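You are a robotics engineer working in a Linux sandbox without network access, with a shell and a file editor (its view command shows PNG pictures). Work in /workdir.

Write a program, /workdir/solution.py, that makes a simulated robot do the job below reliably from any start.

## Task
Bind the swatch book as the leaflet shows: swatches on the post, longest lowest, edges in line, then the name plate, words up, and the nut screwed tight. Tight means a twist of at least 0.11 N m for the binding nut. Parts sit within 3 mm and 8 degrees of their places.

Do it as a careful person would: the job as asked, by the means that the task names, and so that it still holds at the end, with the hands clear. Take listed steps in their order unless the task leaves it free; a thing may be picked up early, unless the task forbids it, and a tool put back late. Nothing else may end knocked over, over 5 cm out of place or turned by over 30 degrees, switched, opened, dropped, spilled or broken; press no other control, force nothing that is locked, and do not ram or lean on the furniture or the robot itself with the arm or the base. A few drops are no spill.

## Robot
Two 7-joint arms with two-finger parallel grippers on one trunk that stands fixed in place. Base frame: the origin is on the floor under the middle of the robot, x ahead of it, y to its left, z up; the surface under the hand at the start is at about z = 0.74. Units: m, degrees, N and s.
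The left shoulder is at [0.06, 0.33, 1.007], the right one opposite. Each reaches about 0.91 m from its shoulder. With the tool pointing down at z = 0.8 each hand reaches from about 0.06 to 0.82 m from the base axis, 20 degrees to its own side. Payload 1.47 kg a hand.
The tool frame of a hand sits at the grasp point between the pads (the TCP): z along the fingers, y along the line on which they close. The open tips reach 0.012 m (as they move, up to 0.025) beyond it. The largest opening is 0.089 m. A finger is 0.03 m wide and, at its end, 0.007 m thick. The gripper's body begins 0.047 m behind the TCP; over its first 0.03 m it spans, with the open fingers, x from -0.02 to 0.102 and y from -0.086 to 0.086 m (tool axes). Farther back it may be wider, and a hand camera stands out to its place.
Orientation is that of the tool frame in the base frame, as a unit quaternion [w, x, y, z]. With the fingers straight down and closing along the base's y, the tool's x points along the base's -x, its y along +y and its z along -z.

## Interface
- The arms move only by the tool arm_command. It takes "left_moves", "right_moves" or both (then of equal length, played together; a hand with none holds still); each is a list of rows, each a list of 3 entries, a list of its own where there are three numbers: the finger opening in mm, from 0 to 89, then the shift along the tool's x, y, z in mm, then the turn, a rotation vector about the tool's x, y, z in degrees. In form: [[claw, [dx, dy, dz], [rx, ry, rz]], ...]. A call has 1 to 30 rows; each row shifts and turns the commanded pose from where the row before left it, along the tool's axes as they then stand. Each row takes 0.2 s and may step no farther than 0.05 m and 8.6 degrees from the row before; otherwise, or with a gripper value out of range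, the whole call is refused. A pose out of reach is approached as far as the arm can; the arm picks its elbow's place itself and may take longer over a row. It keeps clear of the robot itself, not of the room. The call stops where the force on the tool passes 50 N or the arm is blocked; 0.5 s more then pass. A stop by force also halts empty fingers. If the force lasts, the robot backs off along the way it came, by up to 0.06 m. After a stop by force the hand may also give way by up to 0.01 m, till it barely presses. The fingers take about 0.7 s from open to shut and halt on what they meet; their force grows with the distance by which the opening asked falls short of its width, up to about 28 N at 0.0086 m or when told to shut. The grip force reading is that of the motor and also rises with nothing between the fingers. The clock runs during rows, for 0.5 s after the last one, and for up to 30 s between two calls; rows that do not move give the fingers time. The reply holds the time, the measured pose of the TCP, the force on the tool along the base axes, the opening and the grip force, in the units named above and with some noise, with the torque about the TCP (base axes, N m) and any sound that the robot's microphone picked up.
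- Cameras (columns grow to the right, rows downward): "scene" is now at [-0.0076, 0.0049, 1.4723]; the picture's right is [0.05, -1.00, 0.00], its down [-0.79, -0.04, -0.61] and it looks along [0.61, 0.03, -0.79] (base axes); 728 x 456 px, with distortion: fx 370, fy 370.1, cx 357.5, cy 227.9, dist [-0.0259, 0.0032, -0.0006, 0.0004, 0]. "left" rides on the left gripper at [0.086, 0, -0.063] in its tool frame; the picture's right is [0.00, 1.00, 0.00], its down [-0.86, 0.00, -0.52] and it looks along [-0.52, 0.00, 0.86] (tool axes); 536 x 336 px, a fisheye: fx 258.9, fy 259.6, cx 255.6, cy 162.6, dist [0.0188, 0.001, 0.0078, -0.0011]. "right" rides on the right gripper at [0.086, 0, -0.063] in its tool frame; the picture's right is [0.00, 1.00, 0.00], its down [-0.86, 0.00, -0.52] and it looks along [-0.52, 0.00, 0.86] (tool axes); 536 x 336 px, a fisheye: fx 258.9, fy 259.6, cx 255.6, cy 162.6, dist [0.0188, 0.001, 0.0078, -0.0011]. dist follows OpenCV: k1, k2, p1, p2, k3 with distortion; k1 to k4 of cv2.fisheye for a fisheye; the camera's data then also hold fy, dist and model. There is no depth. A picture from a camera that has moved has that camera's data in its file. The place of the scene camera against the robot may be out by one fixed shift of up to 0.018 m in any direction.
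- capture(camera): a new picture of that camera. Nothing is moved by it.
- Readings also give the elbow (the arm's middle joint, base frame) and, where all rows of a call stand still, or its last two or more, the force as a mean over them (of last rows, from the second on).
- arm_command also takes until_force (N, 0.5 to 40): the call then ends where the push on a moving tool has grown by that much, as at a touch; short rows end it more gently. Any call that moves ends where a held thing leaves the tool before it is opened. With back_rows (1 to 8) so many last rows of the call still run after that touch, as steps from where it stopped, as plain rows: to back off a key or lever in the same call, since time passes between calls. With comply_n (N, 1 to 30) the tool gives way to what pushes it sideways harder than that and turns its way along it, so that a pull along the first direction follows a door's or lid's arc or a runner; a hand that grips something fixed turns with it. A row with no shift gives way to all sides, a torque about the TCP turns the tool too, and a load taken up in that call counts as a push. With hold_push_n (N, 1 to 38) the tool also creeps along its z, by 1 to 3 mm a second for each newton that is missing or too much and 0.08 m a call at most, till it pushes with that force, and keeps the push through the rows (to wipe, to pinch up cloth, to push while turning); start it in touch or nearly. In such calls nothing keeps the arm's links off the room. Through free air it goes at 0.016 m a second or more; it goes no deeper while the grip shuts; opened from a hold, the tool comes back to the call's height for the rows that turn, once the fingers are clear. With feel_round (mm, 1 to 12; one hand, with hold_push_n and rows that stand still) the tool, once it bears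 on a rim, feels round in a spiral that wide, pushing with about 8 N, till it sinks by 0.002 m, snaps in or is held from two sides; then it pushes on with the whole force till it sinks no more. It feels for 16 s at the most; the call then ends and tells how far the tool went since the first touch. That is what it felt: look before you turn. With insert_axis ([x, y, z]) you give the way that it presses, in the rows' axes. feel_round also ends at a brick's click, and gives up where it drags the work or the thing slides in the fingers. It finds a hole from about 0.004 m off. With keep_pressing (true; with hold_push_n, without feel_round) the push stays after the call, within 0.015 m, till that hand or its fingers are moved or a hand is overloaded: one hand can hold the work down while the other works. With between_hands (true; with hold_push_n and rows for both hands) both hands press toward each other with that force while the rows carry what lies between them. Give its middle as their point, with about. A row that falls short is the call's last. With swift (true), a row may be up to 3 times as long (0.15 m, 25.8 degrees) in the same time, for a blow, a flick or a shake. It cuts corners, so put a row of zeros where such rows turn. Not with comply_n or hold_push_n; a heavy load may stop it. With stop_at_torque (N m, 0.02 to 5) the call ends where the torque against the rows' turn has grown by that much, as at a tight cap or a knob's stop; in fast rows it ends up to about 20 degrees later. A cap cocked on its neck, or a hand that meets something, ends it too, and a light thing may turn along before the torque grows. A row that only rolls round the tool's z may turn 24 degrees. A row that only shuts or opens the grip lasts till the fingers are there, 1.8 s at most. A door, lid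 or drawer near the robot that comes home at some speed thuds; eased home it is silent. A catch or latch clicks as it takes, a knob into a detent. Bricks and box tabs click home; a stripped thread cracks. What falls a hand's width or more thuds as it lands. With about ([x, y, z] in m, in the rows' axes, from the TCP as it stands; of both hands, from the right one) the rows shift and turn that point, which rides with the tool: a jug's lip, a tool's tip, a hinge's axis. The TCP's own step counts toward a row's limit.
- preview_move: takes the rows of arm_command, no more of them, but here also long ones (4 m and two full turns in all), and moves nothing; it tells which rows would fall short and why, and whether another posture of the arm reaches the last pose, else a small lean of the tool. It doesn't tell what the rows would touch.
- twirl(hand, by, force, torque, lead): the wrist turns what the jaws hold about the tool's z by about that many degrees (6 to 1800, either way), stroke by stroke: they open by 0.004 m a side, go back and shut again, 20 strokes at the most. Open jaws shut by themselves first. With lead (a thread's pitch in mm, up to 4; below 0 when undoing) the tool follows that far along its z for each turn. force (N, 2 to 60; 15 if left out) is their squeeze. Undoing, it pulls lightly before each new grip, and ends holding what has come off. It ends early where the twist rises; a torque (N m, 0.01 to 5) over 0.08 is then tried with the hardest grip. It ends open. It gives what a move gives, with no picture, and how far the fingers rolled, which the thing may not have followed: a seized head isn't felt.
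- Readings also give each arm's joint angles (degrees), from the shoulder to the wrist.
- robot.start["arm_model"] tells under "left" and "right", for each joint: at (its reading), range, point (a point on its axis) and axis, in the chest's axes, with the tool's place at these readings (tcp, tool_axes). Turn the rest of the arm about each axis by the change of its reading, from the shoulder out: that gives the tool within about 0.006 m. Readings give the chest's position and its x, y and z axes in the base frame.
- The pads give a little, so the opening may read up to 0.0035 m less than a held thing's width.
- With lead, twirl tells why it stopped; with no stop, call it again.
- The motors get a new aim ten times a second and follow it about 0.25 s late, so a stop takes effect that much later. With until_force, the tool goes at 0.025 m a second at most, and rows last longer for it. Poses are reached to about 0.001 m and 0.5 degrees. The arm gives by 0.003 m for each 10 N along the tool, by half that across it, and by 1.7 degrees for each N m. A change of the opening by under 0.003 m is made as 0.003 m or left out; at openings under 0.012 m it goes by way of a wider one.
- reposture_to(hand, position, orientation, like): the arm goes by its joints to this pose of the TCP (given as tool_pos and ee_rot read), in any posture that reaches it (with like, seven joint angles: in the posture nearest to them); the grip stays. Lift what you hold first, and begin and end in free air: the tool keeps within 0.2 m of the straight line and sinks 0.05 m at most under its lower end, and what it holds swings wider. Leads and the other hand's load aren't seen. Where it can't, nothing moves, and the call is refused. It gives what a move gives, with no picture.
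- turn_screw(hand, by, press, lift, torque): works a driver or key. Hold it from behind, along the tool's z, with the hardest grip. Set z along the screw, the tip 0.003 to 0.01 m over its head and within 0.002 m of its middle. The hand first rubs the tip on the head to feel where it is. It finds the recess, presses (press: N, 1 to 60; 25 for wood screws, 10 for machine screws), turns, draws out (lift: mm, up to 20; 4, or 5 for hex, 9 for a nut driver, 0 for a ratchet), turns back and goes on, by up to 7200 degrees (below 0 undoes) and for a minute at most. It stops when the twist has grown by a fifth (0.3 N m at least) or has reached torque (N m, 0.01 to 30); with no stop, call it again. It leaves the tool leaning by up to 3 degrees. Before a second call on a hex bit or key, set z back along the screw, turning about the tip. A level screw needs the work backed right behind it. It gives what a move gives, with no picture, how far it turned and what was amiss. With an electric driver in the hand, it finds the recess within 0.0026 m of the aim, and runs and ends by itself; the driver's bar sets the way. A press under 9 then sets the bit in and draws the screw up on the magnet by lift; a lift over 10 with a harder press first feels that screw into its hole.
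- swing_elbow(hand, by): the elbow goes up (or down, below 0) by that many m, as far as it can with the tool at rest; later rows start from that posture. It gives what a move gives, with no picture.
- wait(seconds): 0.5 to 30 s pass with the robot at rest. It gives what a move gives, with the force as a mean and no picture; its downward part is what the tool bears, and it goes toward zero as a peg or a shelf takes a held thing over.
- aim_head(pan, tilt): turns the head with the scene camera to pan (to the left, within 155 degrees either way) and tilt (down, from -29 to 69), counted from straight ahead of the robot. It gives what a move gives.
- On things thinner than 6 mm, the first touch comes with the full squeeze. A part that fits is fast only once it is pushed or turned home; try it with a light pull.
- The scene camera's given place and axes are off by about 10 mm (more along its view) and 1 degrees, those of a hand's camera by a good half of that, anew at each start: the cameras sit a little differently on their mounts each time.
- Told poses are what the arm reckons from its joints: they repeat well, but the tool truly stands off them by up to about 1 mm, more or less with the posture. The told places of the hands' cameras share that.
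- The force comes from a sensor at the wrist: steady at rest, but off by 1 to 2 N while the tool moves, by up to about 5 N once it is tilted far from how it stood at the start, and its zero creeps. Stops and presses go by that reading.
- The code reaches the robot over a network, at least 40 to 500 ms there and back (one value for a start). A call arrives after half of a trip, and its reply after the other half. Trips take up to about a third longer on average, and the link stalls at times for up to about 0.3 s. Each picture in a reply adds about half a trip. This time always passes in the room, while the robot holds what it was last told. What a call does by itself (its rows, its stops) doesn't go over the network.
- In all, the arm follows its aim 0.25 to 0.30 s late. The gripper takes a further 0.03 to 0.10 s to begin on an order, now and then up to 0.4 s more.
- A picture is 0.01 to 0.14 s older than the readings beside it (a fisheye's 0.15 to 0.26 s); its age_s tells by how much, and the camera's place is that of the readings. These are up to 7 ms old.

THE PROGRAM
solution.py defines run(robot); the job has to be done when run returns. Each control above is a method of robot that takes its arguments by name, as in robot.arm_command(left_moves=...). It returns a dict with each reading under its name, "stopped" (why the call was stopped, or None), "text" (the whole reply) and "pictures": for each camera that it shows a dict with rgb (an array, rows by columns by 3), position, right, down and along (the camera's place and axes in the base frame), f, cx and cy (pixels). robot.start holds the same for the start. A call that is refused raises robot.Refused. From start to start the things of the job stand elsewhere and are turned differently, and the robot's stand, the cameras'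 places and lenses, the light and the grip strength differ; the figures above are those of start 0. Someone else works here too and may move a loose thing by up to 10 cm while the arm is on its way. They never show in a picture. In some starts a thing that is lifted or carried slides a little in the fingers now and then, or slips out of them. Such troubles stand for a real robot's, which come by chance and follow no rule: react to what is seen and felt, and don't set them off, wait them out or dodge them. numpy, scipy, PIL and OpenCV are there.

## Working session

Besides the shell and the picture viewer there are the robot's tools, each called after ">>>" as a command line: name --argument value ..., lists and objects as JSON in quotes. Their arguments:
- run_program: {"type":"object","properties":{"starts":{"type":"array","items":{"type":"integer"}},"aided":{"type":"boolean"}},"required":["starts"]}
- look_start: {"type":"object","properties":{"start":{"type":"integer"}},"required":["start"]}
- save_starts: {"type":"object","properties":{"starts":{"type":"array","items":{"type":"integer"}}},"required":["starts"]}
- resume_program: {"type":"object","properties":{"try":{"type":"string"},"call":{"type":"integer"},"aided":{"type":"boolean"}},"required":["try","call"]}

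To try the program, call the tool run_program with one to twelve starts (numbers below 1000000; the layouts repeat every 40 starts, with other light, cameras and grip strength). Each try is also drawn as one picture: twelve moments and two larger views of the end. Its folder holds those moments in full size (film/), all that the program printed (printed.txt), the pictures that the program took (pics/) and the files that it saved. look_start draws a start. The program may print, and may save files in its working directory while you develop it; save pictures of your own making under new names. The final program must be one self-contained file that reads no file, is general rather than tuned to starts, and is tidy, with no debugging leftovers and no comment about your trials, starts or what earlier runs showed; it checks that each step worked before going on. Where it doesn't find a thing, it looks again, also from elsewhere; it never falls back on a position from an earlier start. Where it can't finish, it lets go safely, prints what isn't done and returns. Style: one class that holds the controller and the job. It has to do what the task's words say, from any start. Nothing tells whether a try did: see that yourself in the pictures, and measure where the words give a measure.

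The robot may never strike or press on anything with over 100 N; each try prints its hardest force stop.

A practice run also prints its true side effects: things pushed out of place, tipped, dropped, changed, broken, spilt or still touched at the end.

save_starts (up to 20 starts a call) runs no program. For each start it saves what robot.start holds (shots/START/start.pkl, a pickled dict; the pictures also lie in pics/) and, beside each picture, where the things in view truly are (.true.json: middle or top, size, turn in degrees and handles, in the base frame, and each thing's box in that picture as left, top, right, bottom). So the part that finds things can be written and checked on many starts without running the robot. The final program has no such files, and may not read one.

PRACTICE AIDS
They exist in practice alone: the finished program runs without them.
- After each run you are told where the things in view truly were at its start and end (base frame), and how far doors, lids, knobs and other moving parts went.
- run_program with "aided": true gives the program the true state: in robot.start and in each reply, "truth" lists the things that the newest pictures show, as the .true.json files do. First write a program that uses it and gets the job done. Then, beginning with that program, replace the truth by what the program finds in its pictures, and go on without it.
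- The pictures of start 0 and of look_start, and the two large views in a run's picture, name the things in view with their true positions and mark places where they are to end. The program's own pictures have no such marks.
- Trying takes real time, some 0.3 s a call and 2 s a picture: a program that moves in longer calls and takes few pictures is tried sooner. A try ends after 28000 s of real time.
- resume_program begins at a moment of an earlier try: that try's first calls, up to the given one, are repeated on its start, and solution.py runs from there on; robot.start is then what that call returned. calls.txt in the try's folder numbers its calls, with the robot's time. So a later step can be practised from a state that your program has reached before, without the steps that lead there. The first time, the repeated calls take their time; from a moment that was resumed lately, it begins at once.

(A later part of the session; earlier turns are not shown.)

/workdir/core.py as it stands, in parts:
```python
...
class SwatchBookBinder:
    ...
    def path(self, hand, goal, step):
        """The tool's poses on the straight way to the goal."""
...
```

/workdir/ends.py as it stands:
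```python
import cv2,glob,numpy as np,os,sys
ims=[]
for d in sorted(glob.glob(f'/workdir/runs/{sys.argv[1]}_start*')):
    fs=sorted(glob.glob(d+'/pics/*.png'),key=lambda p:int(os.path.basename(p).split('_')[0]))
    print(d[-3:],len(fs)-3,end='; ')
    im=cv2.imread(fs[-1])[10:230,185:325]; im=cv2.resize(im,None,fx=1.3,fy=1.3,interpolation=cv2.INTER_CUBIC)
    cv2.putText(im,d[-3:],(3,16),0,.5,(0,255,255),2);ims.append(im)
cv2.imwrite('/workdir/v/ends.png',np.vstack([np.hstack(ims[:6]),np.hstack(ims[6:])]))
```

>>> run_program --starts '[228,229,231,232,233,234,235,236,237,238,239,240]'

```text
start 228: the program ran to its end; ended at 938 s after 524 calls; force stops 0; side effects: none; picture: runs/049_start228/film.png
truly, at the start (base frame, m): back board middle [0.603, -0.022, 0.762], turned 14.0 degrees; leather swatch middle [0.567, -0.274, 0.758], turned -112.0 degrees; leather swatch middle [0.537, 0.202, 0.758], turned -90.0 degrees; leather swatch middle [0.423, -0.215, 0.758], turned -112.0 degrees; leather swatch middle [0.693, 0.201, 0.758], turned -90.0 degrees; leather swatch middle [0.459, 0.203, 0.758], turned -90.0 degrees; leather swatch middle [0.639, -0.303, 0.758], turned -112.0 degrees; leather swatch middle [0.615, 0.202, 0.758], turned -90.0 degrees; leather swatch middle [0.495, -0.244, 0.758], turned -112.0 degrees; name plate middle [0.463, 0.019, 0.758], turned -75.0 degrees; binding nut middle [0.381, 0.092, 0.746], turned -96.0 degrees; swatch rest middle [0.531, -0.259, 0.748], turned -112.0 degrees; plate block middle [0.463, 0.019, 0.748], turned -75.0 degrees; brown mailer left inner wall middle [0.54, -0.441, 0.741], turned to 0.0 degrees (shut 90.0, open 0.0); swatch rest middle [0.576, 0.202, 0.748], turned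 -90.0 degrees; brown mailer left wall top middle [0.54, -0.475, 0.741], turned to 0.0 degrees (shut 90.0, open 0.0)
truly, at the end (base frame, m): back board middle [0.604, -0.022, 0.762], turned 13.0 degrees; leather swatch middle [0.595, -0.024, 0.746], turned 13.0 degrees; leather swatch middle [0.589, -0.025, 0.749], turned 12.0 degrees; leather swatch middle [0.582, -0.027, 0.752], turned 13.0 degrees; leather swatch middle [0.575, -0.028, 0.755], turned 13.0 degrees; leather swatch middle [0.569, -0.03, 0.758], turned 13.0 degrees; leather swatch middle [0.564, -0.031, 0.761], turned 13.0 degrees; leather swatch middle [0.557, -0.033, 0.764], turned 12.0 degrees; leather swatch middle [0.551, -0.034, 0.767], turned 13.0 degrees; name plate middle [0.543, -0.036, 0.771], turned 12.0 degrees; binding nut middle [0.536, -0.038, 0.779], turned -135.0 degrees; brown mailer left front ear middle [0.456, -0.521, 0.741], turned to -0.0 degrees (shut 90.0, open 0.0); brown mailer left wall top middle [0.54, -0.475, 0.741], turned to 0.0 degrees (shut 90.0, open 0.0); brown mailer left inner wall middle [0.54, -0.441, 0.741], turned to 0.0 degrees (shut 90.0, open 0.0); brown mailer left outer wall middle [0.54, -0.51, 0.741], turned to -0.0 degrees (shut 90.0, open 0.0); pronged buckle middle [0.56, 0.57, 0.762], turned -2.0 degrees
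truly, parts that move: brown mailer left inner wall turns from 90 (shut) to 0 (open) degrees: 0 at the start, 0 to 0 on the way, 0 at the end; brown mailer left wall top turns from 90 (shut) to 0 (open) degrees: 0 at the start, 0 to 0 on the way, 0 at the end; brown mailer left front ear turns from 90 (shut) to 0 (open) degrees: -0 at the start, -0 to -0 on the way, -0 at the end; brown mailer left outer wall turns from 90 (shut) to 0 (open) degrees: -0 at the start, -0 to -0 on the way, -0 at the end; brown mailer front wall turns from 90 (shut) to 0 (open) degrees: 0 at the start, 0 to 0 on the way, 0 at the end; brown mailer left back ear turns from 90 (shut) to 0 (open) degrees: 0 at the start, 0 to 0 on the way, 0 at the end
The book is bound; the nut bore a twist of 0.21 N m.

start 229: the program ran to its end; ended at 971 s after 459 calls; force stops 0; side effects: none; picture: runs/049_start229/film.png
truly, at the start (base frame, m): back board middle [0.542, -0.107, 0.762], turned 107.0 degrees; leather swatch middle [0.504, -0.339, 0.758], turned -104.0 degrees; leather swatch middle [0.49, 0.123, 0.758], turned -93.0 degrees; leather swatch middle [0.353, -0.302, 0.758], turned -104.0 degrees; leather swatch middle [0.645, 0.116, 0.758], turned -93.0 degrees; leather swatch middle [0.412, 0.127, 0.758], turned -93.0 degrees; leather swatch middle [0.58, -0.357, 0.758], turned -104.0 degrees; leather swatch middle [0.567, 0.119, 0.758], turned -93.0 degrees; leather swatch middle [0.428, -0.32, 0.758], turned -104.0 degrees; name plate middle [0.428, -0.032, 0.758], turned -106.0 degrees; binding nut middle [0.417, -0.138, 0.746], turned 138.0 degrees; swatch rest middle [0.466, -0.329, 0.748], turned -104.0 degrees; swatch rest middle [0.529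, 0.121, 0.748], turned -93.0 degrees; plate block middle [0.428, -0.032, 0.748], turned -106.0 degrees; brown mailer left inner wall middle [0.49, -0.541, 0.741], turned to 0.0 degrees (shut 90.0, open 0.0); brown mailer left wall top middle [0.49, -0.575, 0.741], turned to 0.0 degrees (shut 90.0, open 0.0)
truly, at the end (base frame, m): back board middle [0.528, -0.077, 0.762], turned 95.0 degrees; leather swatch middle [0.529, -0.086, 0.746], turned 94.0 degrees; leather swatch middle [0.529, -0.093, 0.749], turned 94.0 degrees; leather swatch middle [0.53, -0.099, 0.752], turned 94.0 degrees; leather swatch middle [0.53, -0.106, 0.755], turned 95.0 degrees; leather swatch middle [0.531, -0.112, 0.758], turned 94.0 degrees; leather swatch middle [0.531, -0.118, 0.761], turned 95.0 degrees; leather swatch middle [0.532, -0.125, 0.764], turned 94.0 degrees; leather swatch middle [0.532, -0.131, 0.767], turned 94.0 degrees; name plate middle [0.533, -0.139, 0.771], turned 94.0 degrees; binding nut middle [0.534, -0.147, 0.779], turned 108.0 degrees; pronged buckle middle [0.51, 0.47, 0.762], turned -2.0 degrees; pronged buckle middle [0.51, 0.53, 0.762], turned 2.0 degrees; brown mailer left inner wall middle [0.49, -0.541, 0.741], turned to 0.0 degrees (shut 90.0, open 0.0); buckle rest middle [0.555, 0.53, 0.749], turned -90.0 degrees; pronged buckle middle [0.6, 0.47, 0.762], turned 3.0 degrees
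truly, parts that move: brown mailer left inner wall turns from 90 (shut) to 0 (open) degrees: 0 at the start, 0 to 0 on the way, 0 at the end; brown mailer left wall top turns from 90 (shut) to 0 (open) degrees: 0 at the start, 0 to 0 on the way, 0 at the end; brown mailer left outer wall turns from 90 (shut) to 0 (open) degrees: -0 at the start, -0 to -0 on the way, -0 at the end
The book is bound; the nut bore a twist of 0.22 N m.

start 231: the program ran to its end; ended at 898 s after 441 calls; force stops 0; side effects: none; picture: runs/049_start231/film.png
truly, at the start (base frame, m): back board middle [0.668, 0.054, 0.762], turned -42.0 degrees; leather swatch middle [0.638, -0.201, 0.758], turned -94.0 degrees; leather swatch middle [0.584, 0.259, 0.758], turned -97.0 degrees; leather swatch middle [0.482, -0.189, 0.758], turned -94.0 degrees; leather swatch middle [0.739, 0.24, 0.758], turned -97.0 degrees; leather swatch middle [0.506, 0.269, 0.758], turned -97.0 degrees; leather swatch middle [0.716, -0.207, 0.758], turned -94.0 degrees; leather swatch middle [0.661, 0.25, 0.758], turned -97.0 degrees; leather swatch middle [0.56, -0.195, 0.758], turned -94.0 degrees; name plate middle [0.536, -0.035, 0.758], turned -94.0 degrees; binding nut middle [0.444, 0.067, 0.746], turned 137.0 degrees; plate block middle [0.536, -0.035, 0.748], turned -94.0 degrees; swatch rest middle [0.599, -0.198, 0.748], turned -94.0 degrees; swatch rest middle [0.622, 0.255, 0.748], turned -97.0 degrees; brown mailer left inner wall middle [0.59, -0.391, 0.741], turned to 0.0 degrees (shut 90.0, open 0.0); brown mailer left wall top middle [0.59, -0.425, 0.741], turned to 0.0 degrees (shut 90.0, open 0.0)
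truly, at the end (base frame, m): back board middle [0.616, 0.01, 0.762], turned -62.0 degrees; leather swatch middle [0.612, 0.018, 0.746], turned -61.0 degrees; leather swatch middle [0.609, 0.024, 0.749], turned -61.0 degrees; leather swatch middle [0.606, 0.03, 0.752], turned -61.0 degrees; leather swatch middle [0.602, 0.036, 0.755], turned -61.0 degrees; leather swatch middle [0.599, 0.041, 0.758], turned -61.0 degrees; leather swatch middle [0.596, 0.047, 0.761], turned -61.0 degrees; leather swatch middle [0.593, 0.053, 0.764], turned -61.0 degrees; leather swatch middle [0.59, 0.059, 0.767], turned -61.0 degrees; name plate middle [0.587, 0.064, 0.771], turned -61.0 degrees; binding nut middle [0.583, 0.072, 0.779], turned 116.0 degrees; brown mailer left front ear middle [0.506, -0.471, 0.741], turned to -0.0 degrees (shut 90.0, open 0.0); brown mailer front wall middle [0.505, -0.58, 0.741], turned to 0.0 degrees (shut 90.0, open 0.0); brown mailer left outer wall middle [0.59, -0.46, 0.741], turned to -0.0 degrees (shut 90.0, open 0.0); brown mailer left wall top middle [0.59, -0.425, 0.741], turned to 0.0 degrees (shut 90.0, open 0.0); brown mailer left inner wall middle [0.59, -0.391, 0.741], turned to 0.0 degrees (shut 90.0, open 0.0)
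truly, parts that move: brown mailer left inner wall turns from 90 (shut) to 0 (open) degrees: 0 at the start, 0 to 0 on the way, 0 at the end; brown mailer left wall top turns from 90 (shut) to 0 (open) degrees: 0 at the start, 0 to 0 on the way, 0 at the end; brown mailer left front ear turns from 90 (shut) to 0 (open) degrees: -0 at the start, -0 to -0 on the way, -0 at the end; brown mailer left outer wall turns from 90 (shut) to 0 (open) degrees: -0 at the start, -0 to -0 on the way, -0 at the end; brown mailer front wall turns from 90 (shut) to 0 (open) degrees: 0 at the start, 0 to 0 on the way, 0 at the end
The book is bound; the nut bore a twist of 0.20 N m.

start 232: the program ran to its end; ended at 1123 s after 494 calls; force stops 0; side effects: none; picture: runs/049_start232/film.png
truly, at the start (base frame, m): back board middle [0.682, -0.008, 0.762], turned 100.0 degrees; leather swatch middle [0.666, -0.218, 0.758], turned -84.0 degrees; leather swatch middle [0.573, 0.218, 0.758], turned -87.0 degrees; leather swatch middle [0.511, -0.235, 0.758], turned -84.0 degrees; leather swatch middle [0.729, 0.225, 0.758], turned -87.0 degrees; leather swatch middle [0.495, 0.214, 0.758], turned -87.0 degrees; leather swatch middle [0.743, -0.21, 0.758], turned -84.0 degrees; leather swatch middle [0.651, 0.222, 0.758], turned -87.0 degrees; leather swatch middle [0.588, -0.226, 0.758], turned -84.0 degrees; name plate middle [0.517, 0.06, 0.758], turned -100.0 degrees; binding nut middle [0.779, -0.057, 0.746], turned 4.0 degrees; swatch rest middle [0.627, -0.222, 0.748], turned -84.0 degrees; plate block middle [0.517, 0.06, 0.748], turned -100.0 degrees; swatch rest middle [0.612, 0.22, 0.748], turned -87.0 degrees; brown mailer left inner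 wall middle [0.64, -0.441, 0.741], turned to 0.0 degrees (shut 90.0, open 0.0); brown mailer left wall top middle [0.64, -0.475, 0.741], turned to 0.0 degrees (shut 90.0, open 0.0)
truly, at the end (base frame, m): back board middle [0.611, 0.027, 0.762], turned 89.0 degrees; leather swatch middle [0.611, 0.019, 0.746], turned 89.0 degrees; leather swatch middle [0.611, 0.012, 0.749], turned 89.0 degrees; leather swatch middle [0.611, 0.005, 0.752], turned 89.0 degrees; leather swatch middle [0.61, -0.001, 0.755], turned 89.0 degrees; leather swatch middle [0.61, -0.007, 0.758], turned 89.0 degrees; leather swatch middle [0.61, -0.014, 0.761], turned 89.0 degrees; leather swatch middle [0.61, -0.021, 0.764], turned 89.0 degrees; leather swatch middle [0.61, -0.027, 0.767], turned 89.0 degrees; name plate middle [0.609, -0.034, 0.771], turned 89.0 degrees; binding nut middle [0.61, -0.042, 0.779], turned -24.0 degrees; brown mailer left front ear middle [0.556, -0.521, 0.741], turned to -0.0 degrees (shut 90.0, open 0.0); brown mailer left wall top middle [0.64, -0.475, 0.741], turned to 0.0 degrees (shut 90.0, open 0.0); brown mailer left inner wall middle [0.64, -0.441, 0.741], turned to 0.0 degrees (shut 90.0, open 0.0); brown mailer left outer wall middle [0.64, -0.51, 0.741], turned to -0.0 degrees (shut 90.0, open 0.0); brown mailer front wall middle [0.555, -0.63, 0.741], turned to 0.0 degrees (shut 90.0, open 0.0)
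truly, parts that move: brown mailer left inner wall turns from 90 (shut) to 0 (open) degrees: 0 at the start, 0 to 0 on the way, 0 at the end; brown mailer left wall top turns from 90 (shut) to 0 (open) degrees: 0 at the start, 0 to 0 on the way, 0 at the end; brown mailer left front ear turns from 90 (shut) to 0 (open) degrees: -0 at the start, -0 to -0 on the way, -0 at the end; brown mailer left outer wall turns from 90 (shut) to 0 (open) degrees: -0 at the start, -0 to -0 on the way, -0 at the end; brown mailer front wall turns from 90 (shut) to 0 (open) degrees: 0 at the start, 0 to 0 on the way, 0 at the end; brown mailer left back ear turns from 90 (shut) to 0 (open) degrees: 0 at the start, 0 to 0 on the way, 0 at the end
The book is bound; the nut bore a twist of 0.22 N m.

start 233: the program ran to its end; ended at 827 s after 448 calls; force stops 0; side effects: none; picture: runs/049_start233/film.png
truly, at the start (base frame, m): back board middle [0.698, 0.0, 0.762], turned -95.0 degrees; leather swatch middle [0.631, -0.242, 0.758], turned -91.0 degrees; leather swatch middle [0.525, 0.204, 0.758], turned -91.0 degrees; leather swatch middle [0.475, -0.238, 0.758], turned -91.0 degrees; leather swatch middle [0.681, 0.201, 0.758], turned -91.0 degrees; leather swatch middle [0.447, 0.205, 0.758], turned -91.0 degrees; leather swatch middle [0.709, -0.244, 0.758], turned -91.0 degrees; leather swatch middle [0.603, 0.202, 0.758], turned -91.0 degrees; leather swatch middle [0.553, -0.24, 0.758], turned -91.0 degrees; name plate middle [0.498, 0.04, 0.758], turned -74.0 degrees; binding nut middle [0.562, 0.047, 0.746], turned 79.0 degrees; swatch rest middle [0.592, -0.241, 0.748], turned -91.0 degrees; swatch rest middle [0.564, 0.203, 0.748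], turned -91.0 degrees; plate block middle [0.498, 0.04, 0.748], turned -74.0 degrees; brown mailer left inner wall middle [0.59, -0.441, 0.741], turned to 0.0 degrees (shut 90.0, open 0.0)
truly, at the end (base frame, m): back board middle [0.617, -0.043, 0.762], turned -106.0 degrees; leather swatch middle [0.619, -0.034, 0.746], turned -106.0 degrees; leather swatch middle [0.621, -0.028, 0.749], turned -106.0 degrees; leather swatch middle [0.622, -0.022, 0.752], turned -106.0 degrees; leather swatch middle [0.624, -0.015, 0.755], turned -106.0 degrees; leather swatch middle [0.626, -0.01, 0.758], turned -106.0 degrees; leather swatch middle [0.628, -0.003, 0.761], turned -106.0 degrees; leather swatch middle [0.629, 0.003, 0.764], turned -106.0 degrees; leather swatch middle [0.631, 0.009, 0.767], turned -106.0 degrees; name plate middle [0.633, 0.016, 0.771], turned -106.0 degrees; binding nut middle [0.636, 0.024, 0.779], turned 36.0 degrees; brown mailer left front ear middle [0.506, -0.521, 0.741], turned to -0.0 degrees (shut 90.0, open 0.0); brown mailer left wall top middle [0.59, -0.475, 0.741], turned to 0.0 degrees (shut 90.0, open 0.0); brown mailer left inner wall middle [0.59, -0.441, 0.741], turned to 0.0 degrees (shut 90.0, open 0.0); brown mailer left outer wall middle [0.59, -0.51, 0.741], turned to -0.0 degrees (shut 90.0, open 0.0); pronged buckle middle [0.61, 0.57, 0.762], turned -2.0 degrees
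truly, parts that move: brown mailer left inner wall turns from 90 (shut) to 0 (open) degrees: 0 at the start, 0 to 0 on the way, 0 at the end; brown mailer left front ear turns from 90 (shut) to 0 (open) degrees: -0 at the start, -0 to -0 on the way, -0 at the end; brown mailer left wall top turns from 90 (shut) to 0 (open) degrees: 0 at the start, 0 to 0 on the way, 0 at the end; brown mailer left outer wall turns from 90 (shut) to 0 (open) degrees: -0 at the start, -0 to -0 on the way, -0 at the end; brown mailer front wall turns from 90 (shut) to 0 (open) degrees: 0 at the start, 0 to 0 on the way, 0 at the end; brown mailer left back ear turns from 90 (shut) to 0 (open) degrees: 0 at the start, 0 to 0 on the way, 0 at the end
The book is bound; the nut bore a twist of 0.22 N m.

start 234: the program ran to its end; ended at 726 s after 387 calls; force stops 0; side effects: none; picture: runs/049_start234/film.png
truly, at the start (base frame, m): back board middle [0.543, 0.017, 0.762], turned 180.0 degrees; leather swatch middle [0.553, -0.141, 0.758], turned -92.0 degrees; leather swatch middle [0.452, 0.249, 0.758], turned -84.0 degrees; leather swatch middle [0.397, -0.135, 0.758], turned -92.0 degrees; leather swatch middle [0.608, 0.265, 0.758], turned -84.0 degrees; leather swatch middle [0.375, 0.241, 0.758], turned -84.0 degrees; leather swatch middle [0.631, -0.144, 0.758], turned -92.0 degrees; leather swatch middle [0.53, 0.257, 0.758], turned -84.0 degrees; leather swatch middle [0.475, -0.138, 0.758], turned -92.0 degrees; name plate middle [0.456, 0.097, 0.758], turned -91.0 degrees; binding nut middle [0.586, 0.129, 0.746], turned -15.0 degrees; swatch rest middle [0.514, -0.14, 0.748], turned -92.0 degrees; swatch rest middle [0.491, 0.253,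 0.748], turned -84.0 degrees; plate block middle [0.456, 0.097, 0.748], turned -91.0 degrees; brown mailer left inner wall middle [0.49, -0.391, 0.741], turned to 0.0 degrees (shut 90.0, open 0.0); brown mailer left wall top middle [0.49, -0.425, 0.741], turned to 0.0 degrees (shut 90.0, open 0.0)
truly, at the end (base frame, m): back board middle [0.455, 0.002, 0.762], turned 178.0 degrees; leather swatch middle [0.465, 0.001, 0.746], turned 178.0 degrees; leather swatch middle [0.471, 0.001, 0.749], turned 178.0 degrees; leather swatch middle [0.478, 0.001, 0.752], turned 178.0 degrees; leather swatch middle [0.484, 0.001, 0.755], turned 178.0 degrees; leather swatch middle [0.49, 0.0, 0.758], turned 178.0 degrees; leather swatch middle [0.497, 0.0, 0.761], turned 178.0 degrees; leather swatch middle [0.503, 0.0, 0.764], turned 178.0 degrees; leather swatch middle [0.51, 0.0, 0.767], turned 178.0 degrees; name plate middle [0.517, -0.001, 0.771], turned 178.0 degrees; binding nut middle [0.525, -0.001, 0.779], turned -125.0 degrees; brown mailer left outer wall middle [0.49, -0.46, 0.741], turned to -0.0 degrees (shut 90.0, open 0.0); brown mailer left front ear middle [0.406, -0.471, 0.741], turned to -0.0 degrees (shut 90.0, open 0.0); brown mailer left wall top middle [0.49, -0.425, 0.741], turned to 0.0 degrees (shut 90.0, open 0.0); brown mailer left inner wall middle [0.49, -0.391, 0.741], turned to 0.0 degrees (shut 90.0, open 0.0); brown mailer left back ear middle [0.574, -0.471, 0.741], turned to 0.0 degrees (shut 90.0, open 0.0)
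truly, parts that move: brown mailer left inner wall turns from 90 (shut) to 0 (open) degrees: 0 at the start, 0 to 0 on the way, 0 at the end; brown mailer left wall top turns from 90 (shut) to 0 (open) degrees: 0 at the start, 0 to 0 on the way, 0 at the end; brown mailer left outer wall turns from 90 (shut) to 0 (open) degrees: -0 at the start, -0 to -0 on the way, -0 at the end; brown mailer left front ear turns from 90 (shut) to 0 (open) degrees: -0 at the start, -0 to -0 on the way, -0 at the end; brown mailer left back ear turns from 90 (shut) to 0 (open) degrees: 0 at the start, 0 to 0 on the way, 0 at the end
The book is bound; the nut bore a twist of 0.22 N m.

start 235: the program ran to its end; ended at 808 s after 455 calls; force stops 0; side effects: none; picture: runs/049_start235/film.png
truly, at the start (base frame, m): back board middle [0.7, 0.005, 0.762], turned -5.0 degrees; leather swatch middle [0.684, -0.19, 0.758], turned -92.0 degrees; leather swatch middle [0.639, 0.169, 0.758], turned -92.0 degrees; leather swatch middle [0.528, -0.184, 0.758], turned -92.0 degrees; leather swatch middle [0.795, 0.164, 0.758], turned -92.0 degrees; leather swatch middle [0.561, 0.172, 0.758], turned -92.0 degrees; leather swatch middle [0.762, -0.193, 0.758], turned -92.0 degrees; leather swatch middle [0.717, 0.167, 0.758], turned -92.0 degrees; leather swatch middle [0.606, -0.187, 0.758], turned -92.0 degrees; name plate middle [0.522, -0.034, 0.758], turned -89.0 degrees; binding nut middle [0.464, -0.143, 0.746], turned 32.0 degrees; plate block middle [0.522, -0.034, 0.748], turned -89.0 degrees; swatch rest middle [0.645, -0.188, 0.748], turned -92.0 degrees
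truly, at the end (base frame, m): back board middle [0.649, 0.011, 0.762], turned -4.0 degrees; leather swatch middle [0.64, 0.011, 0.746], turned -4.0 degrees; leather swatch middle [0.634, 0.012, 0.749], turned -4.0 degrees; leather swatch middle [0.627, 0.012, 0.752], turned -5.0 degrees; leather swatch middle [0.621, 0.013, 0.755], turned -4.0 degrees; leather swatch middle [0.614, 0.013, 0.758], turned -5.0 degrees; leather swatch middle [0.608, 0.014, 0.761], turned -4.0 degrees; leather swatch middle [0.601, 0.014, 0.764], turned -5.0 degrees; leather swatch middle [0.594, 0.015, 0.767], turned -5.0 degrees; name plate middle [0.587, 0.015, 0.771], turned -4.0 degrees; binding nut middle [0.579, 0.016, 0.779], turned 95.0 degrees; brown mailer left front ear middle [0.556, -0.521, 0.741], turned to -0.0 degrees (shut 90.0, open 0.0); brown mailer left wall top middle [0.64, -0.475, 0.741], turned to 0.0 degrees (shut 90.0, open 0.0); brown mailer left inner wall middle [0.64, -0.441, 0.741], turned to 0.0 degrees (shut 90.0, open 0.0); brown mailer left outer wall middle [0.64, -0.51, 0.741], turned to -0.0 degrees (shut 90.0, open 0.0); brown mailer front wall middle [0.555, -0.63, 0.741], turned to 0.0 degrees (shut 90.0, open 0.0)
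truly, parts that move: brown mailer left front ear turns from 90 (shut) to 0 (open) degrees: -0 at the start, -0 to -0 on the way, -0 at the end; brown mailer left wall top turns from 90 (shut) to 0 (open) degrees: 0 at the start, 0 to 0 on the way, 0 at the end; brown mailer left inner wall turns from 90 (shut) to 0 (open) degrees: 0 at the start, 0 to 0 on the way, 0 at the end; brown mailer left outer wall turns from 90 (shut) to 0 (open) degrees: -0 at the start, -0 to -0 on the way, -0 at the end; brown mailer front wall turns from 90 (shut) to 0 (open) degrees: 0 at the start, 0 to 0 on the way, 0 at the end
The book is bound; the nut bore a twist of 0.30 N m.

start 236: the program ran to its end; ended at 964 s after 467 calls; force stops 0; side effects: none; picture: runs/049_start236/film.png
truly, at the start (base frame, m): back board middle [0.673, 0.045, 0.762], turned 121.0 degrees; leather swatch middle [0.699, -0.206, 0.758], turned -112.0 degrees; leather swatch middle [0.578, 0.239, 0.758], turned -87.0 degrees; leather swatch middle [0.554, -0.148, 0.758], turned -112.0 degrees; leather swatch middle [0.734, 0.247, 0.758], turned -87.0 degrees; leather swatch middle [0.5, 0.235, 0.758], turned -87.0 degrees; leather swatch middle [0.771, -0.235, 0.758], turned -112.0 degrees; leather swatch middle [0.656, 0.243, 0.758], turned -87.0 degrees; leather swatch middle [0.626, -0.177, 0.758], turned -112.0 degrees; name plate middle [0.537, 0.031, 0.758], turned -61.0 degrees; binding nut middle [0.786, 0.078, 0.746], turned 125.0 degrees; swatch rest middle [0.617, 0.241, 0.748], turned -87.0 degrees; plate block middle [0.537, 0.031, 0.748], turned -61.0 degrees; swatch rest middle [0.662, -0.191, 0.748], turned -112.0 degrees; brown mailer left inner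 wall middle [0.64, -0.391, 0.741], turned to 0.0 degrees (shut 90.0, open 0.0)
truly, at the end (base frame, m): back board middle [0.626, 0.034, 0.762], turned 90.0 degrees; leather swatch middle [0.626, 0.025, 0.746], turned 90.0 degrees; leather swatch middle [0.626, 0.018, 0.749], turned 90.0 degrees; leather swatch middle [0.626, 0.012, 0.752], turned 90.0 degrees; leather swatch middle [0.626, 0.005, 0.755], turned 90.0 degrees; leather swatch middle [0.626, -0.001, 0.758], turned 90.0 degrees; leather swatch middle [0.626, -0.008, 0.761], turned 90.0 degrees; leather swatch middle [0.626, -0.014, 0.764], turned 90.0 degrees; leather swatch middle [0.626, -0.021, 0.767], turned 90.0 degrees; name plate middle [0.626, -0.028, 0.771], turned 90.0 degrees; binding nut middle [0.626, -0.036, 0.779], turned -21.0 degrees; brown mailer left front ear middle [0.556, -0.471, 0.741], turned to -0.0 degrees (shut 90.0, open 0.0); brown mailer front wall middle [0.555, -0.58, 0.741], turned to 0.0 degrees (shut 90.0, open 0.0); brown mailer left outer wall middle [0.64, -0.46, 0.741], turned to -0.0 degrees (shut 90.0, open 0.0); brown mailer left wall top middle [0.64, -0.425, 0.741], turned to 0.0 degrees (shut 90.0, open 0.0); brown mailer left inner wall middle [0.64, -0.391, 0.741], turned to 0.0 degrees (shut 90.0, open 0.0)
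truly, parts that move: brown mailer left inner wall turns from 90 (shut) to 0 (open) degrees: 0 at the start, 0 to 0 on the way, 0 at the end; brown mailer left front ear turns from 90 (shut) to 0 (open) degrees: -0 at the start, -0 to -0 on the way, -0 at the end; brown mailer front wall turns from 90 (shut) to 0 (open) degrees: 0 at the start, 0 to 0 on the way, 0 at the end; brown mailer left outer wall turns from 90 (shut) to 0 (open) degrees: -0 at the start, -0 to -0 on the way, -0 at the end; brown mailer left wall top turns from 90 (shut) to 0 (open) degrees: 0 at the start, 0 to 0 on the way, 0 at the end; brown mailer left back ear turns from 90 (shut) to 0 (open) degrees: 0 at the start, 0 to 0 on the way, 0 at the end; brown mailer left lid wing turns from 90 (shut) to 0 (open) degrees: 0 at the start, 0 to 0 on the way, 0 at the end
The book is bound; the nut bore a twist of 0.21 N m.

start 237: the program ran to its end; ended at 787 s after 401 calls; force stops 0; side effects: none; picture: runs/049_start237/film.png
truly, at the start (base frame, m): back board middle [0.667, -0.045, 0.762], turned 59.0 degrees; leather swatch middle [0.609, -0.256, 0.758], turned -92.0 degrees; leather swatch middle [0.561, 0.2, 0.758], turned -94.0 degrees; leather swatch middle [0.453, -0.25, 0.758], turned -92.0 degrees; leather swatch middle [0.717, 0.188, 0.758], turned -94.0 degrees; leather swatch middle [0.483, 0.206, 0.758], turned -94.0 degrees; leather swatch middle [0.687, -0.259, 0.758], turned -92.0 degrees; leather swatch middle [0.639, 0.194, 0.758], turned -94.0 degrees; leather swatch middle [0.531, -0.253, 0.758], turned -92.0 degrees; name plate middle [0.473, -0.044, 0.758], turned -86.0 degrees; binding nut middle [0.564, -0.113, 0.746], turned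 29.0 degrees; swatch rest middle [0.6, 0.197, 0.748], turned -94.0 degrees; plate block middle [0.473, -0.044, 0.748], turned -86.0 degrees; swatch rest middle [0.57, -0.254, 0.748], turned -92.0 degrees; brown mailer left inner wall middle [0.59, -0.441, 0.741], turned to 0.0 degrees (shut 90.0, open 0.0); brown mailer left wall top middle [0.59, -0.475, 0.741], turned to 0.0 degrees (shut 90.0, open 0.0)
truly, at the end (base frame, m): back board middle [0.615, 0.003, 0.762], turned 71.0 degrees; leather swatch middle [0.61, -0.005, 0.746], turned 72.0 degrees; leather swatch middle [0.609, -0.012, 0.749], turned 70.0 degrees; leather swatch middle [0.607, -0.018, 0.752], turned 71.0 degrees; leather swatch middle [0.605, -0.024, 0.755], turned 70.0 degrees; leather swatch middle [0.603, -0.03, 0.758], turned 70.0 degrees; leather swatch middle [0.601, -0.036, 0.761], turned 70.0 degrees; leather swatch middle [0.599, -0.042, 0.764], turned 71.0 degrees; leather swatch middle [0.597, -0.048, 0.767], turned 70.0 degrees; name plate middle [0.594, -0.055, 0.771], turned 70.0 degrees; binding nut middle [0.592, -0.063, 0.779], turned -10.0 degrees; brown mailer left front ear middle [0.506, -0.521, 0.741], turned to -0.0 degrees (shut 90.0, open 0.0); brown mailer left wall top middle [0.59, -0.475, 0.741], turned to 0.0 degrees (shut 90.0, open 0.0); brown mailer left inner wall middle [0.59, -0.441, 0.741], turned to 0.0 degrees (shut 90.0, open 0.0); brown mailer left outer wall middle [0.59, -0.51, 0.741], turned to -0.0 degrees (shut 90.0, open 0.0); pronged buckle middle [0.61, 0.57, 0.762], turned -2.0 degrees
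truly, parts that move: brown mailer left inner wall turns from 90 (shut) to 0 (open) degrees: 0 at the start, 0 to 0 on the way, 0 at the end; brown mailer left wall top turns from 90 (shut) to 0 (open) degrees: 0 at the start, 0 to 0 on the way, 0 at the end; brown mailer left front ear turns from 90 (shut) to 0 (open) degrees: -0 at the start, -0 to -0 on the way, -0 at the end; brown mailer left outer wall turns from 90 (shut) to 0 (open) degrees: -0 at the start, -0 to -0 on the way, -0 at the end; brown mailer front wall turns from 90 (shut) to 0 (open) degrees: 0 at the start, 0 to 0 on the way, 0 at the end; brown mailer left back ear turns from 90 (shut) to 0 (open) degrees: 0 at the start, 0 to 0 on the way, 0 at the end
The book is bound; the nut bore a twist of 0.20 N m.

start 238: the program ran to its end; ended at 740 s after 411 calls; force stops 0; side effects: none; picture: runs/049_start238/film.png
truly, at the start (base frame, m): back board middle [0.584, 0.035, 0.762], turned -112.0 degrees; leather swatch middle [0.564, -0.19, 0.758], turned -72.0 degrees; leather swatch middle [0.477, 0.238, 0.758], turned -93.0 degrees; leather swatch middle [0.416, -0.238, 0.758], turned -72.0 degrees; leather swatch middle [0.632, 0.23, 0.758], turned -93.0 degrees; leather swatch middle [0.399, 0.243, 0.758], turned -93.0 degrees; leather swatch middle [0.638, -0.166, 0.758], turned -72.0 degrees; leather swatch middle [0.554, 0.234, 0.758], turned -93.0 degrees; leather swatch middle [0.49, -0.214, 0.758], turned -72.0 degrees; name plate middle [0.417, -0.016, 0.758], turned -63.0 degrees; binding nut middle [0.429, 0.099, 0.746], turned 175.0 degrees; swatch rest middle [0.527, -0.202, 0.748], turned -72.0 degrees; plate block middle [0.417, -0.016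, 0.748], turned -63.0 degrees; swatch rest middle [0.515, 0.236, 0.748], turned -93.0 degrees; brown mailer left inner wall middle [0.54, -0.391, 0.741], turned to 0.0 degrees (shut 90.0, open 0.0); brown mailer left wall top middle [0.54, -0.425, 0.741], turned to 0.0 degrees (shut 90.0, open 0.0)
truly, at the end (base frame, m): back board middle [0.526, -0.004, 0.762], turned -111.0 degrees; leather swatch middle [0.53, 0.005, 0.746], turned -112.0 degrees; leather swatch middle [0.532, 0.01, 0.749], turned -111.0 degrees; leather swatch middle [0.534, 0.016, 0.752], turned -111.0 degrees; leather swatch middle [0.537, 0.023, 0.755], turned -111.0 degrees; leather swatch middle [0.539, 0.028, 0.758], turned -111.0 degrees; leather swatch middle [0.542, 0.034, 0.761], turned -111.0 degrees; leather swatch middle [0.544, 0.041, 0.764], turned -112.0 degrees; leather swatch middle [0.546, 0.046, 0.767], turned -112.0 degrees; name plate middle [0.549, 0.053, 0.771], turned -112.0 degrees; binding nut middle [0.552, 0.061, 0.779], turned 153.0 degrees; brown mailer left front ear middle [0.456, -0.471, 0.741], turned to -0.0 degrees (shut 90.0, open 0.0); brown mailer left outer wall middle [0.54, -0.46, 0.741], turned to -0.0 degrees (shut 90.0, open 0.0); brown mailer left wall top middle [0.54, -0.425, 0.741], turned to 0.0 degrees (shut 90.0, open 0.0); brown mailer left inner wall middle [0.54, -0.391, 0.741], turned to 0.0 degrees (shut 90.0, open 0.0); brown mailer front wall middle [0.455, -0.58, 0.741], turned to 0.0 degrees (shut 90.0, open 0.0)
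truly, parts that move: brown mailer left inner wall turns from 90 (shut) to 0 (open) degrees: 0 at the start, 0 to 0 on the way, 0 at the end; brown mailer left wall top turns from 90 (shut) to 0 (open) degrees: 0 at the start, 0 to 0 on the way, 0 at the end; brown mailer left front ear turns from 90 (shut) to 0 (open) degrees: -0 at the start, -0 to -0 on the way, -0 at the end; brown mailer left outer wall turns from 90 (shut) to 0 (open) degrees: -0 at the start, -0 to -0 on the way, -0 at the end; brown mailer front wall turns from 90 (shut) to 0 (open) degrees: 0 at the start, 0 to 0 on the way, 0 at the end
The book is bound; the nut bore a twist of 0.25 N m.

start 239: the program ran to its end; ended at 873 s after 454 calls; force stops 0; side effects: none; picture: runs/049_start239/film.png
truly, at the start (base frame, m): back board middle [0.673, -0.12, 0.762], turned -14.0 degrees; leather swatch middle [0.598, -0.313, 0.758], turned -100.0 degrees; leather swatch middle [0.527, 0.099, 0.758], turned -93.0 degrees; leather swatch middle [0.445, -0.285, 0.758], turned -100.0 degrees; leather swatch middle [0.683, 0.092, 0.758], turned -93.0 degrees; leather swatch middle [0.449, 0.103, 0.758], turned -93.0 degrees; leather swatch middle [0.675, -0.327, 0.758], turned -100.0 degrees; leather swatch middle [0.605, 0.096, 0.758], turned -93.0 degrees; leather swatch middle [0.521, -0.299, 0.758], turned -100.0 degrees; name plate middle [0.47, -0.056, 0.758], turned -93.0 degrees; binding nut middle [0.749, 0.049, 0.746], turned 131.0 degrees; plate block middle [0.47, -0.056, 0.748], turned -93.0 degrees; swatch rest middle [0.56, -0.306, 0.748], turned -100.0 degrees; swatch rest middle [0.566, 0.098, 0.748], turned -93.0 degrees
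truly, at the end (base frame, m): back board middle [0.617, -0.047, 0.762], turned -7.0 degrees; leather swatch middle [0.608, -0.046, 0.746], turned -6.0 degrees; leather swatch middle [0.601, -0.046, 0.749], turned -7.0 degrees; leather swatch middle [0.595, -0.045, 0.752], turned -6.0 degrees; leather swatch middle [0.588, -0.044, 0.755], turned -6.0 degrees; leather swatch middle [0.581, -0.043, 0.758], turned -6.0 degrees; leather swatch middle [0.575, -0.043, 0.761], turned -6.0 degrees; leather swatch middle [0.569, -0.042, 0.764], turned -7.0 degrees; leather swatch middle [0.562, -0.041, 0.767], turned -7.0 degrees; name plate middle [0.555, -0.04, 0.771], turned -7.0 degrees; binding nut middle [0.547, -0.039, 0.779], turned 155.0 degrees; pronged buckle middle [0.61, 0.47, 0.762], turned -2.0 degrees; pronged buckle middle [0.61, 0.53, 0.762], turned 2.0 degrees; brown mailer left inner wall middle [0.59, -0.541, 0.741], turned to 0.0 degrees (shut 90.0, open 0.0); brown mailer left front ear middle [0.506, -0.621, 0.741], turned to -0.0 degrees (shut 90.0, open 0.0); brown mailer left wall top middle [0.59, -0.575, 0.741], turned to 0.0 degrees (shut 90.0, open 0.0)
truly, parts that move: brown mailer left inner wall turns from 90 (shut) to 0 (open) degrees: 0 at the start, 0 to 0 on the way, 0 at the end; brown mailer left front ear turns from 90 (shut) to 0 (open) degrees: -0 at the start, -0 to -0 on the way, -0 at the end; brown mailer left wall top turns from 90 (shut) to 0 (open) degrees: 0 at the start, 0 to 0 on the way, 0 at the end; brown mailer left outer wall turns from 90 (shut) to 0 (open) degrees: -0 at the start, -0 to -0 on the way, -0 at the end
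The book is bound; the nut bore a twist of 0.19 N m.

start 240: the program ran to its end; ended at 819 s after 430 calls; force stops 0; side effects: none; picture: runs/049_start240/film.png
truly, at the start (base frame, m): back board middle [0.586, 0.029, 0.762], turned 91.0 degrees; leather swatch middle [0.592, -0.173, 0.758], turned -94.0 degrees; leather swatch middle [0.521, 0.235, 0.758], turned -90.0 degrees; leather swatch middle [0.436, -0.161, 0.758], turned -94.0 degrees; leather swatch middle [0.677, 0.235, 0.758], turned -90.0 degrees; leather swatch middle [0.443, 0.234, 0.758], turned -90.0 degrees; leather swatch middle [0.67, -0.179, 0.758], turned -94.0 degrees; leather swatch middle [0.599, 0.235, 0.758], turned -90.0 degrees; leather swatch middle [0.514, -0.167, 0.758], turned -94.0 degrees; name plate middle [0.483, 0.108, 0.758], turned -96.0 degrees; binding nut middle [0.457, -0.002, 0.746], turned 173.0 degrees; swatch rest middle [0.553, -0.17, 0.748], turned -94.0 degrees; swatch rest middle [0.56, 0.235, 0.748], turned -90.0 degrees; brown mailer left inner wall middle [0.59, -0.391, 0.741], turned to 0.0 degrees (shut 90.0, open 0.0); brown mailer left wall top middle [0.59, -0.425, 0.741], turned to 0.0 degrees (shut 90.0, open 0.0); brown mailer left outer wall middle [0.59, -0.46, 0.741], turned to -0.0 degrees (shut 90.0, open 0.0)
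truly, at the end (base frame, m): back board middle [0.588, 0.029, 0.762], turned 92.0 degrees; leather swatch middle [0.59, 0.02, 0.746], turned 90.0 degrees; leather swatch middle [0.589, 0.013, 0.749], turned 91.0 degrees; leather swatch middle [0.589, 0.007, 0.752], turned 91.0 degrees; leather swatch middle [0.589, 0.0, 0.755], turned 91.0 degrees; leather swatch middle [0.59, -0.006, 0.758], turned 91.0 degrees; leather swatch middle [0.59, -0.012, 0.761], turned 91.0 degrees; leather swatch middle [0.59, -0.019, 0.764], turned 91.0 degrees; leather swatch middle [0.59, -0.026, 0.767], turned 91.0 degrees; name plate middle [0.59, -0.032, 0.771], turned 91.0 degrees; binding nut middle [0.591, -0.041, 0.779], turned 97.0 degrees; brown mailer left front ear middle [0.506, -0.471, 0.741], turned to -0.0 degrees (shut 90.0, open 0.0); brown mailer front wall middle [0.505, -0.58, 0.741], turned to 0.0 degrees (shut 90.0, open 0.0); brown mailer left outer wall middle [0.59, -0.46, 0.741], turned to -0.0 degrees (shut 90.0, open 0.0); brown mailer left wall top middle [0.59, -0.425, 0.741], turned to 0.0 degrees (shut 90.0, open 0.0); brown mailer left inner wall middle [0.59, -0.391, 0.741], turned to 0.0 degrees (shut 90.0, open 0.0)
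truly, parts that move: brown mailer left inner wall turns from 90 (shut) to 0 (open) degrees: 0 at the start, 0 to 0 on the way, 0 at the end; brown mailer left wall top turns from 90 (shut) to 0 (open) degrees: 0 at the start, 0 to 0 on the way, 0 at the end; brown mailer left outer wall turns from 90 (shut) to 0 (open) degrees: -0 at the start, -0 to -0 on the way, -0 at the end; brown mailer left front ear turns from 90 (shut) to 0 (open) degrees: -0 at the start, -0 to -0 on the way, -0 at the end; brown mailer front wall turns from 90 (shut) to 0 (open) degrees: 0 at the start, 0 to 0 on the way, 0 at the end
The book is bound; the nut bore a twist of 0.22 N m.
```

```bash
cd /workdir; cmp solution.py runs/049_start228/solution.py && echo "solution = tested"; cp solution.py v/final_049.py; rm -rf v/src_049; cp -r src v/src_049; python3 ends.py 049; for d in runs/049_*; do echo $d $(ls $d/pics/*.png | wc -l) $(cat $d/printed.txt); done; grep -n "note(\|#D\|pickle\|open(" solution.py | head
```

```text
solution = tested
228 65; 229 58; 231 54; 232 63; 233 61; 234 49; 235 49; 236 58; 237 49; 238 49; 239 50; 240 50; runs/049_start228 68 The book is bound; the nut bore a twist of 0.21 N m.
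runs/049_start229 61 The book is bound; the nut bore a twist of 0.22 N m.
runs/049_start231 57 The book is bound; the nut bore a twist of 0.20 N m.
runs/049_start232 66 The book is bound; the nut bore a twist of 0.22 N m.
runs/049_start233 64 The book is bound; the nut bore a twist of 0.22 N m.
runs/049_start234 52 The book is bound; the nut bore a twist of 0.22 N m.
runs/049_start235 52 The book is bound; the nut bore a twist of 0.30 N m.
runs/049_start236 61 The book is bound; the nut bore a twist of 0.21 N m.
runs/049_start237 52 The book is bound; the nut bore a twist of 0.20 N m.
runs/049_start238 52 The book is bound; the nut bore a twist of 0.25 N m.
runs/049_start239 53 The book is bound; the nut bore a twist of 0.19 N m.
runs/049_start240 53 The book is bound; the nut bore a twist of 0.22 N m.
```

View /workdir/v/ends.png

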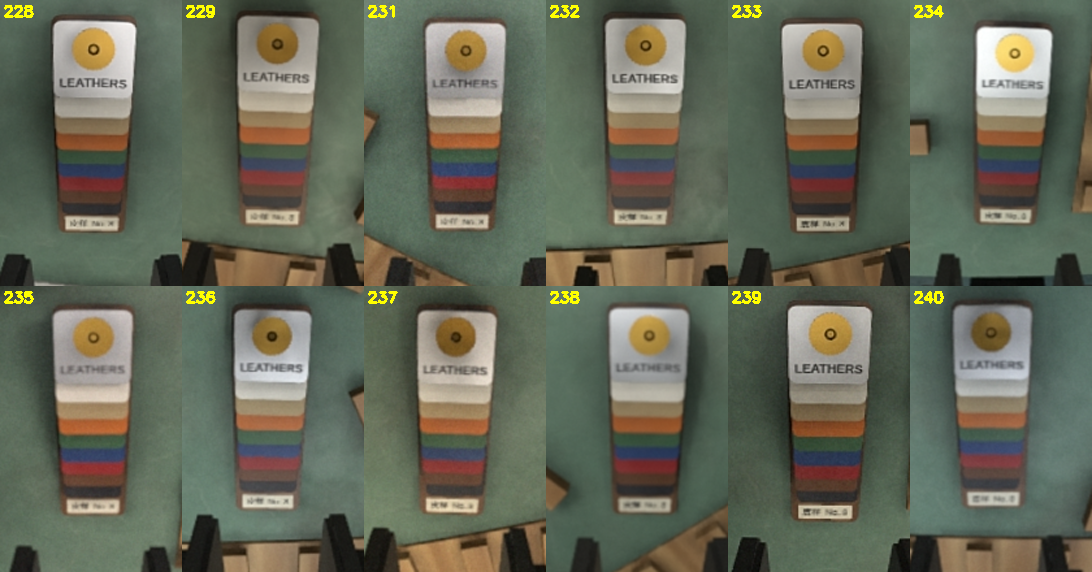

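```bash
cd /workdir; cat > /tmp/sheet2.py <<'EOF'
import sys, glob, os
from PIL import Image, ImageDraw
for s in sys.argv[1:]:
    fs=sorted(glob.glob(f'runs/049_start{s}/pics/*.png'))[15:]
    W,H,cols=250,157,8
    rows=(len(fs)+cols-1)//cols
    im=Image.new('RGB',(W*cols,H*rows)); d=ImageDraw.Draw(im)
    for i,f in enumerate(fs):
        x,y=(i%cols)*W,(i//cols)*H
        im.paste(Image.open(f).convert('RGB').resize((W,H),Image.LANCZOS),(x,y)); d.rectangle([x,y,x+60,y+11],fill='black'); d.text((x+2,y),os.path.basename(f)[:-4],fill='yellow')
    im.save(f'v/all{s}.png')
EOF
python3 /tmp/sheet2.py 228 229 231 232 233 236
```

```text
(no output)
```

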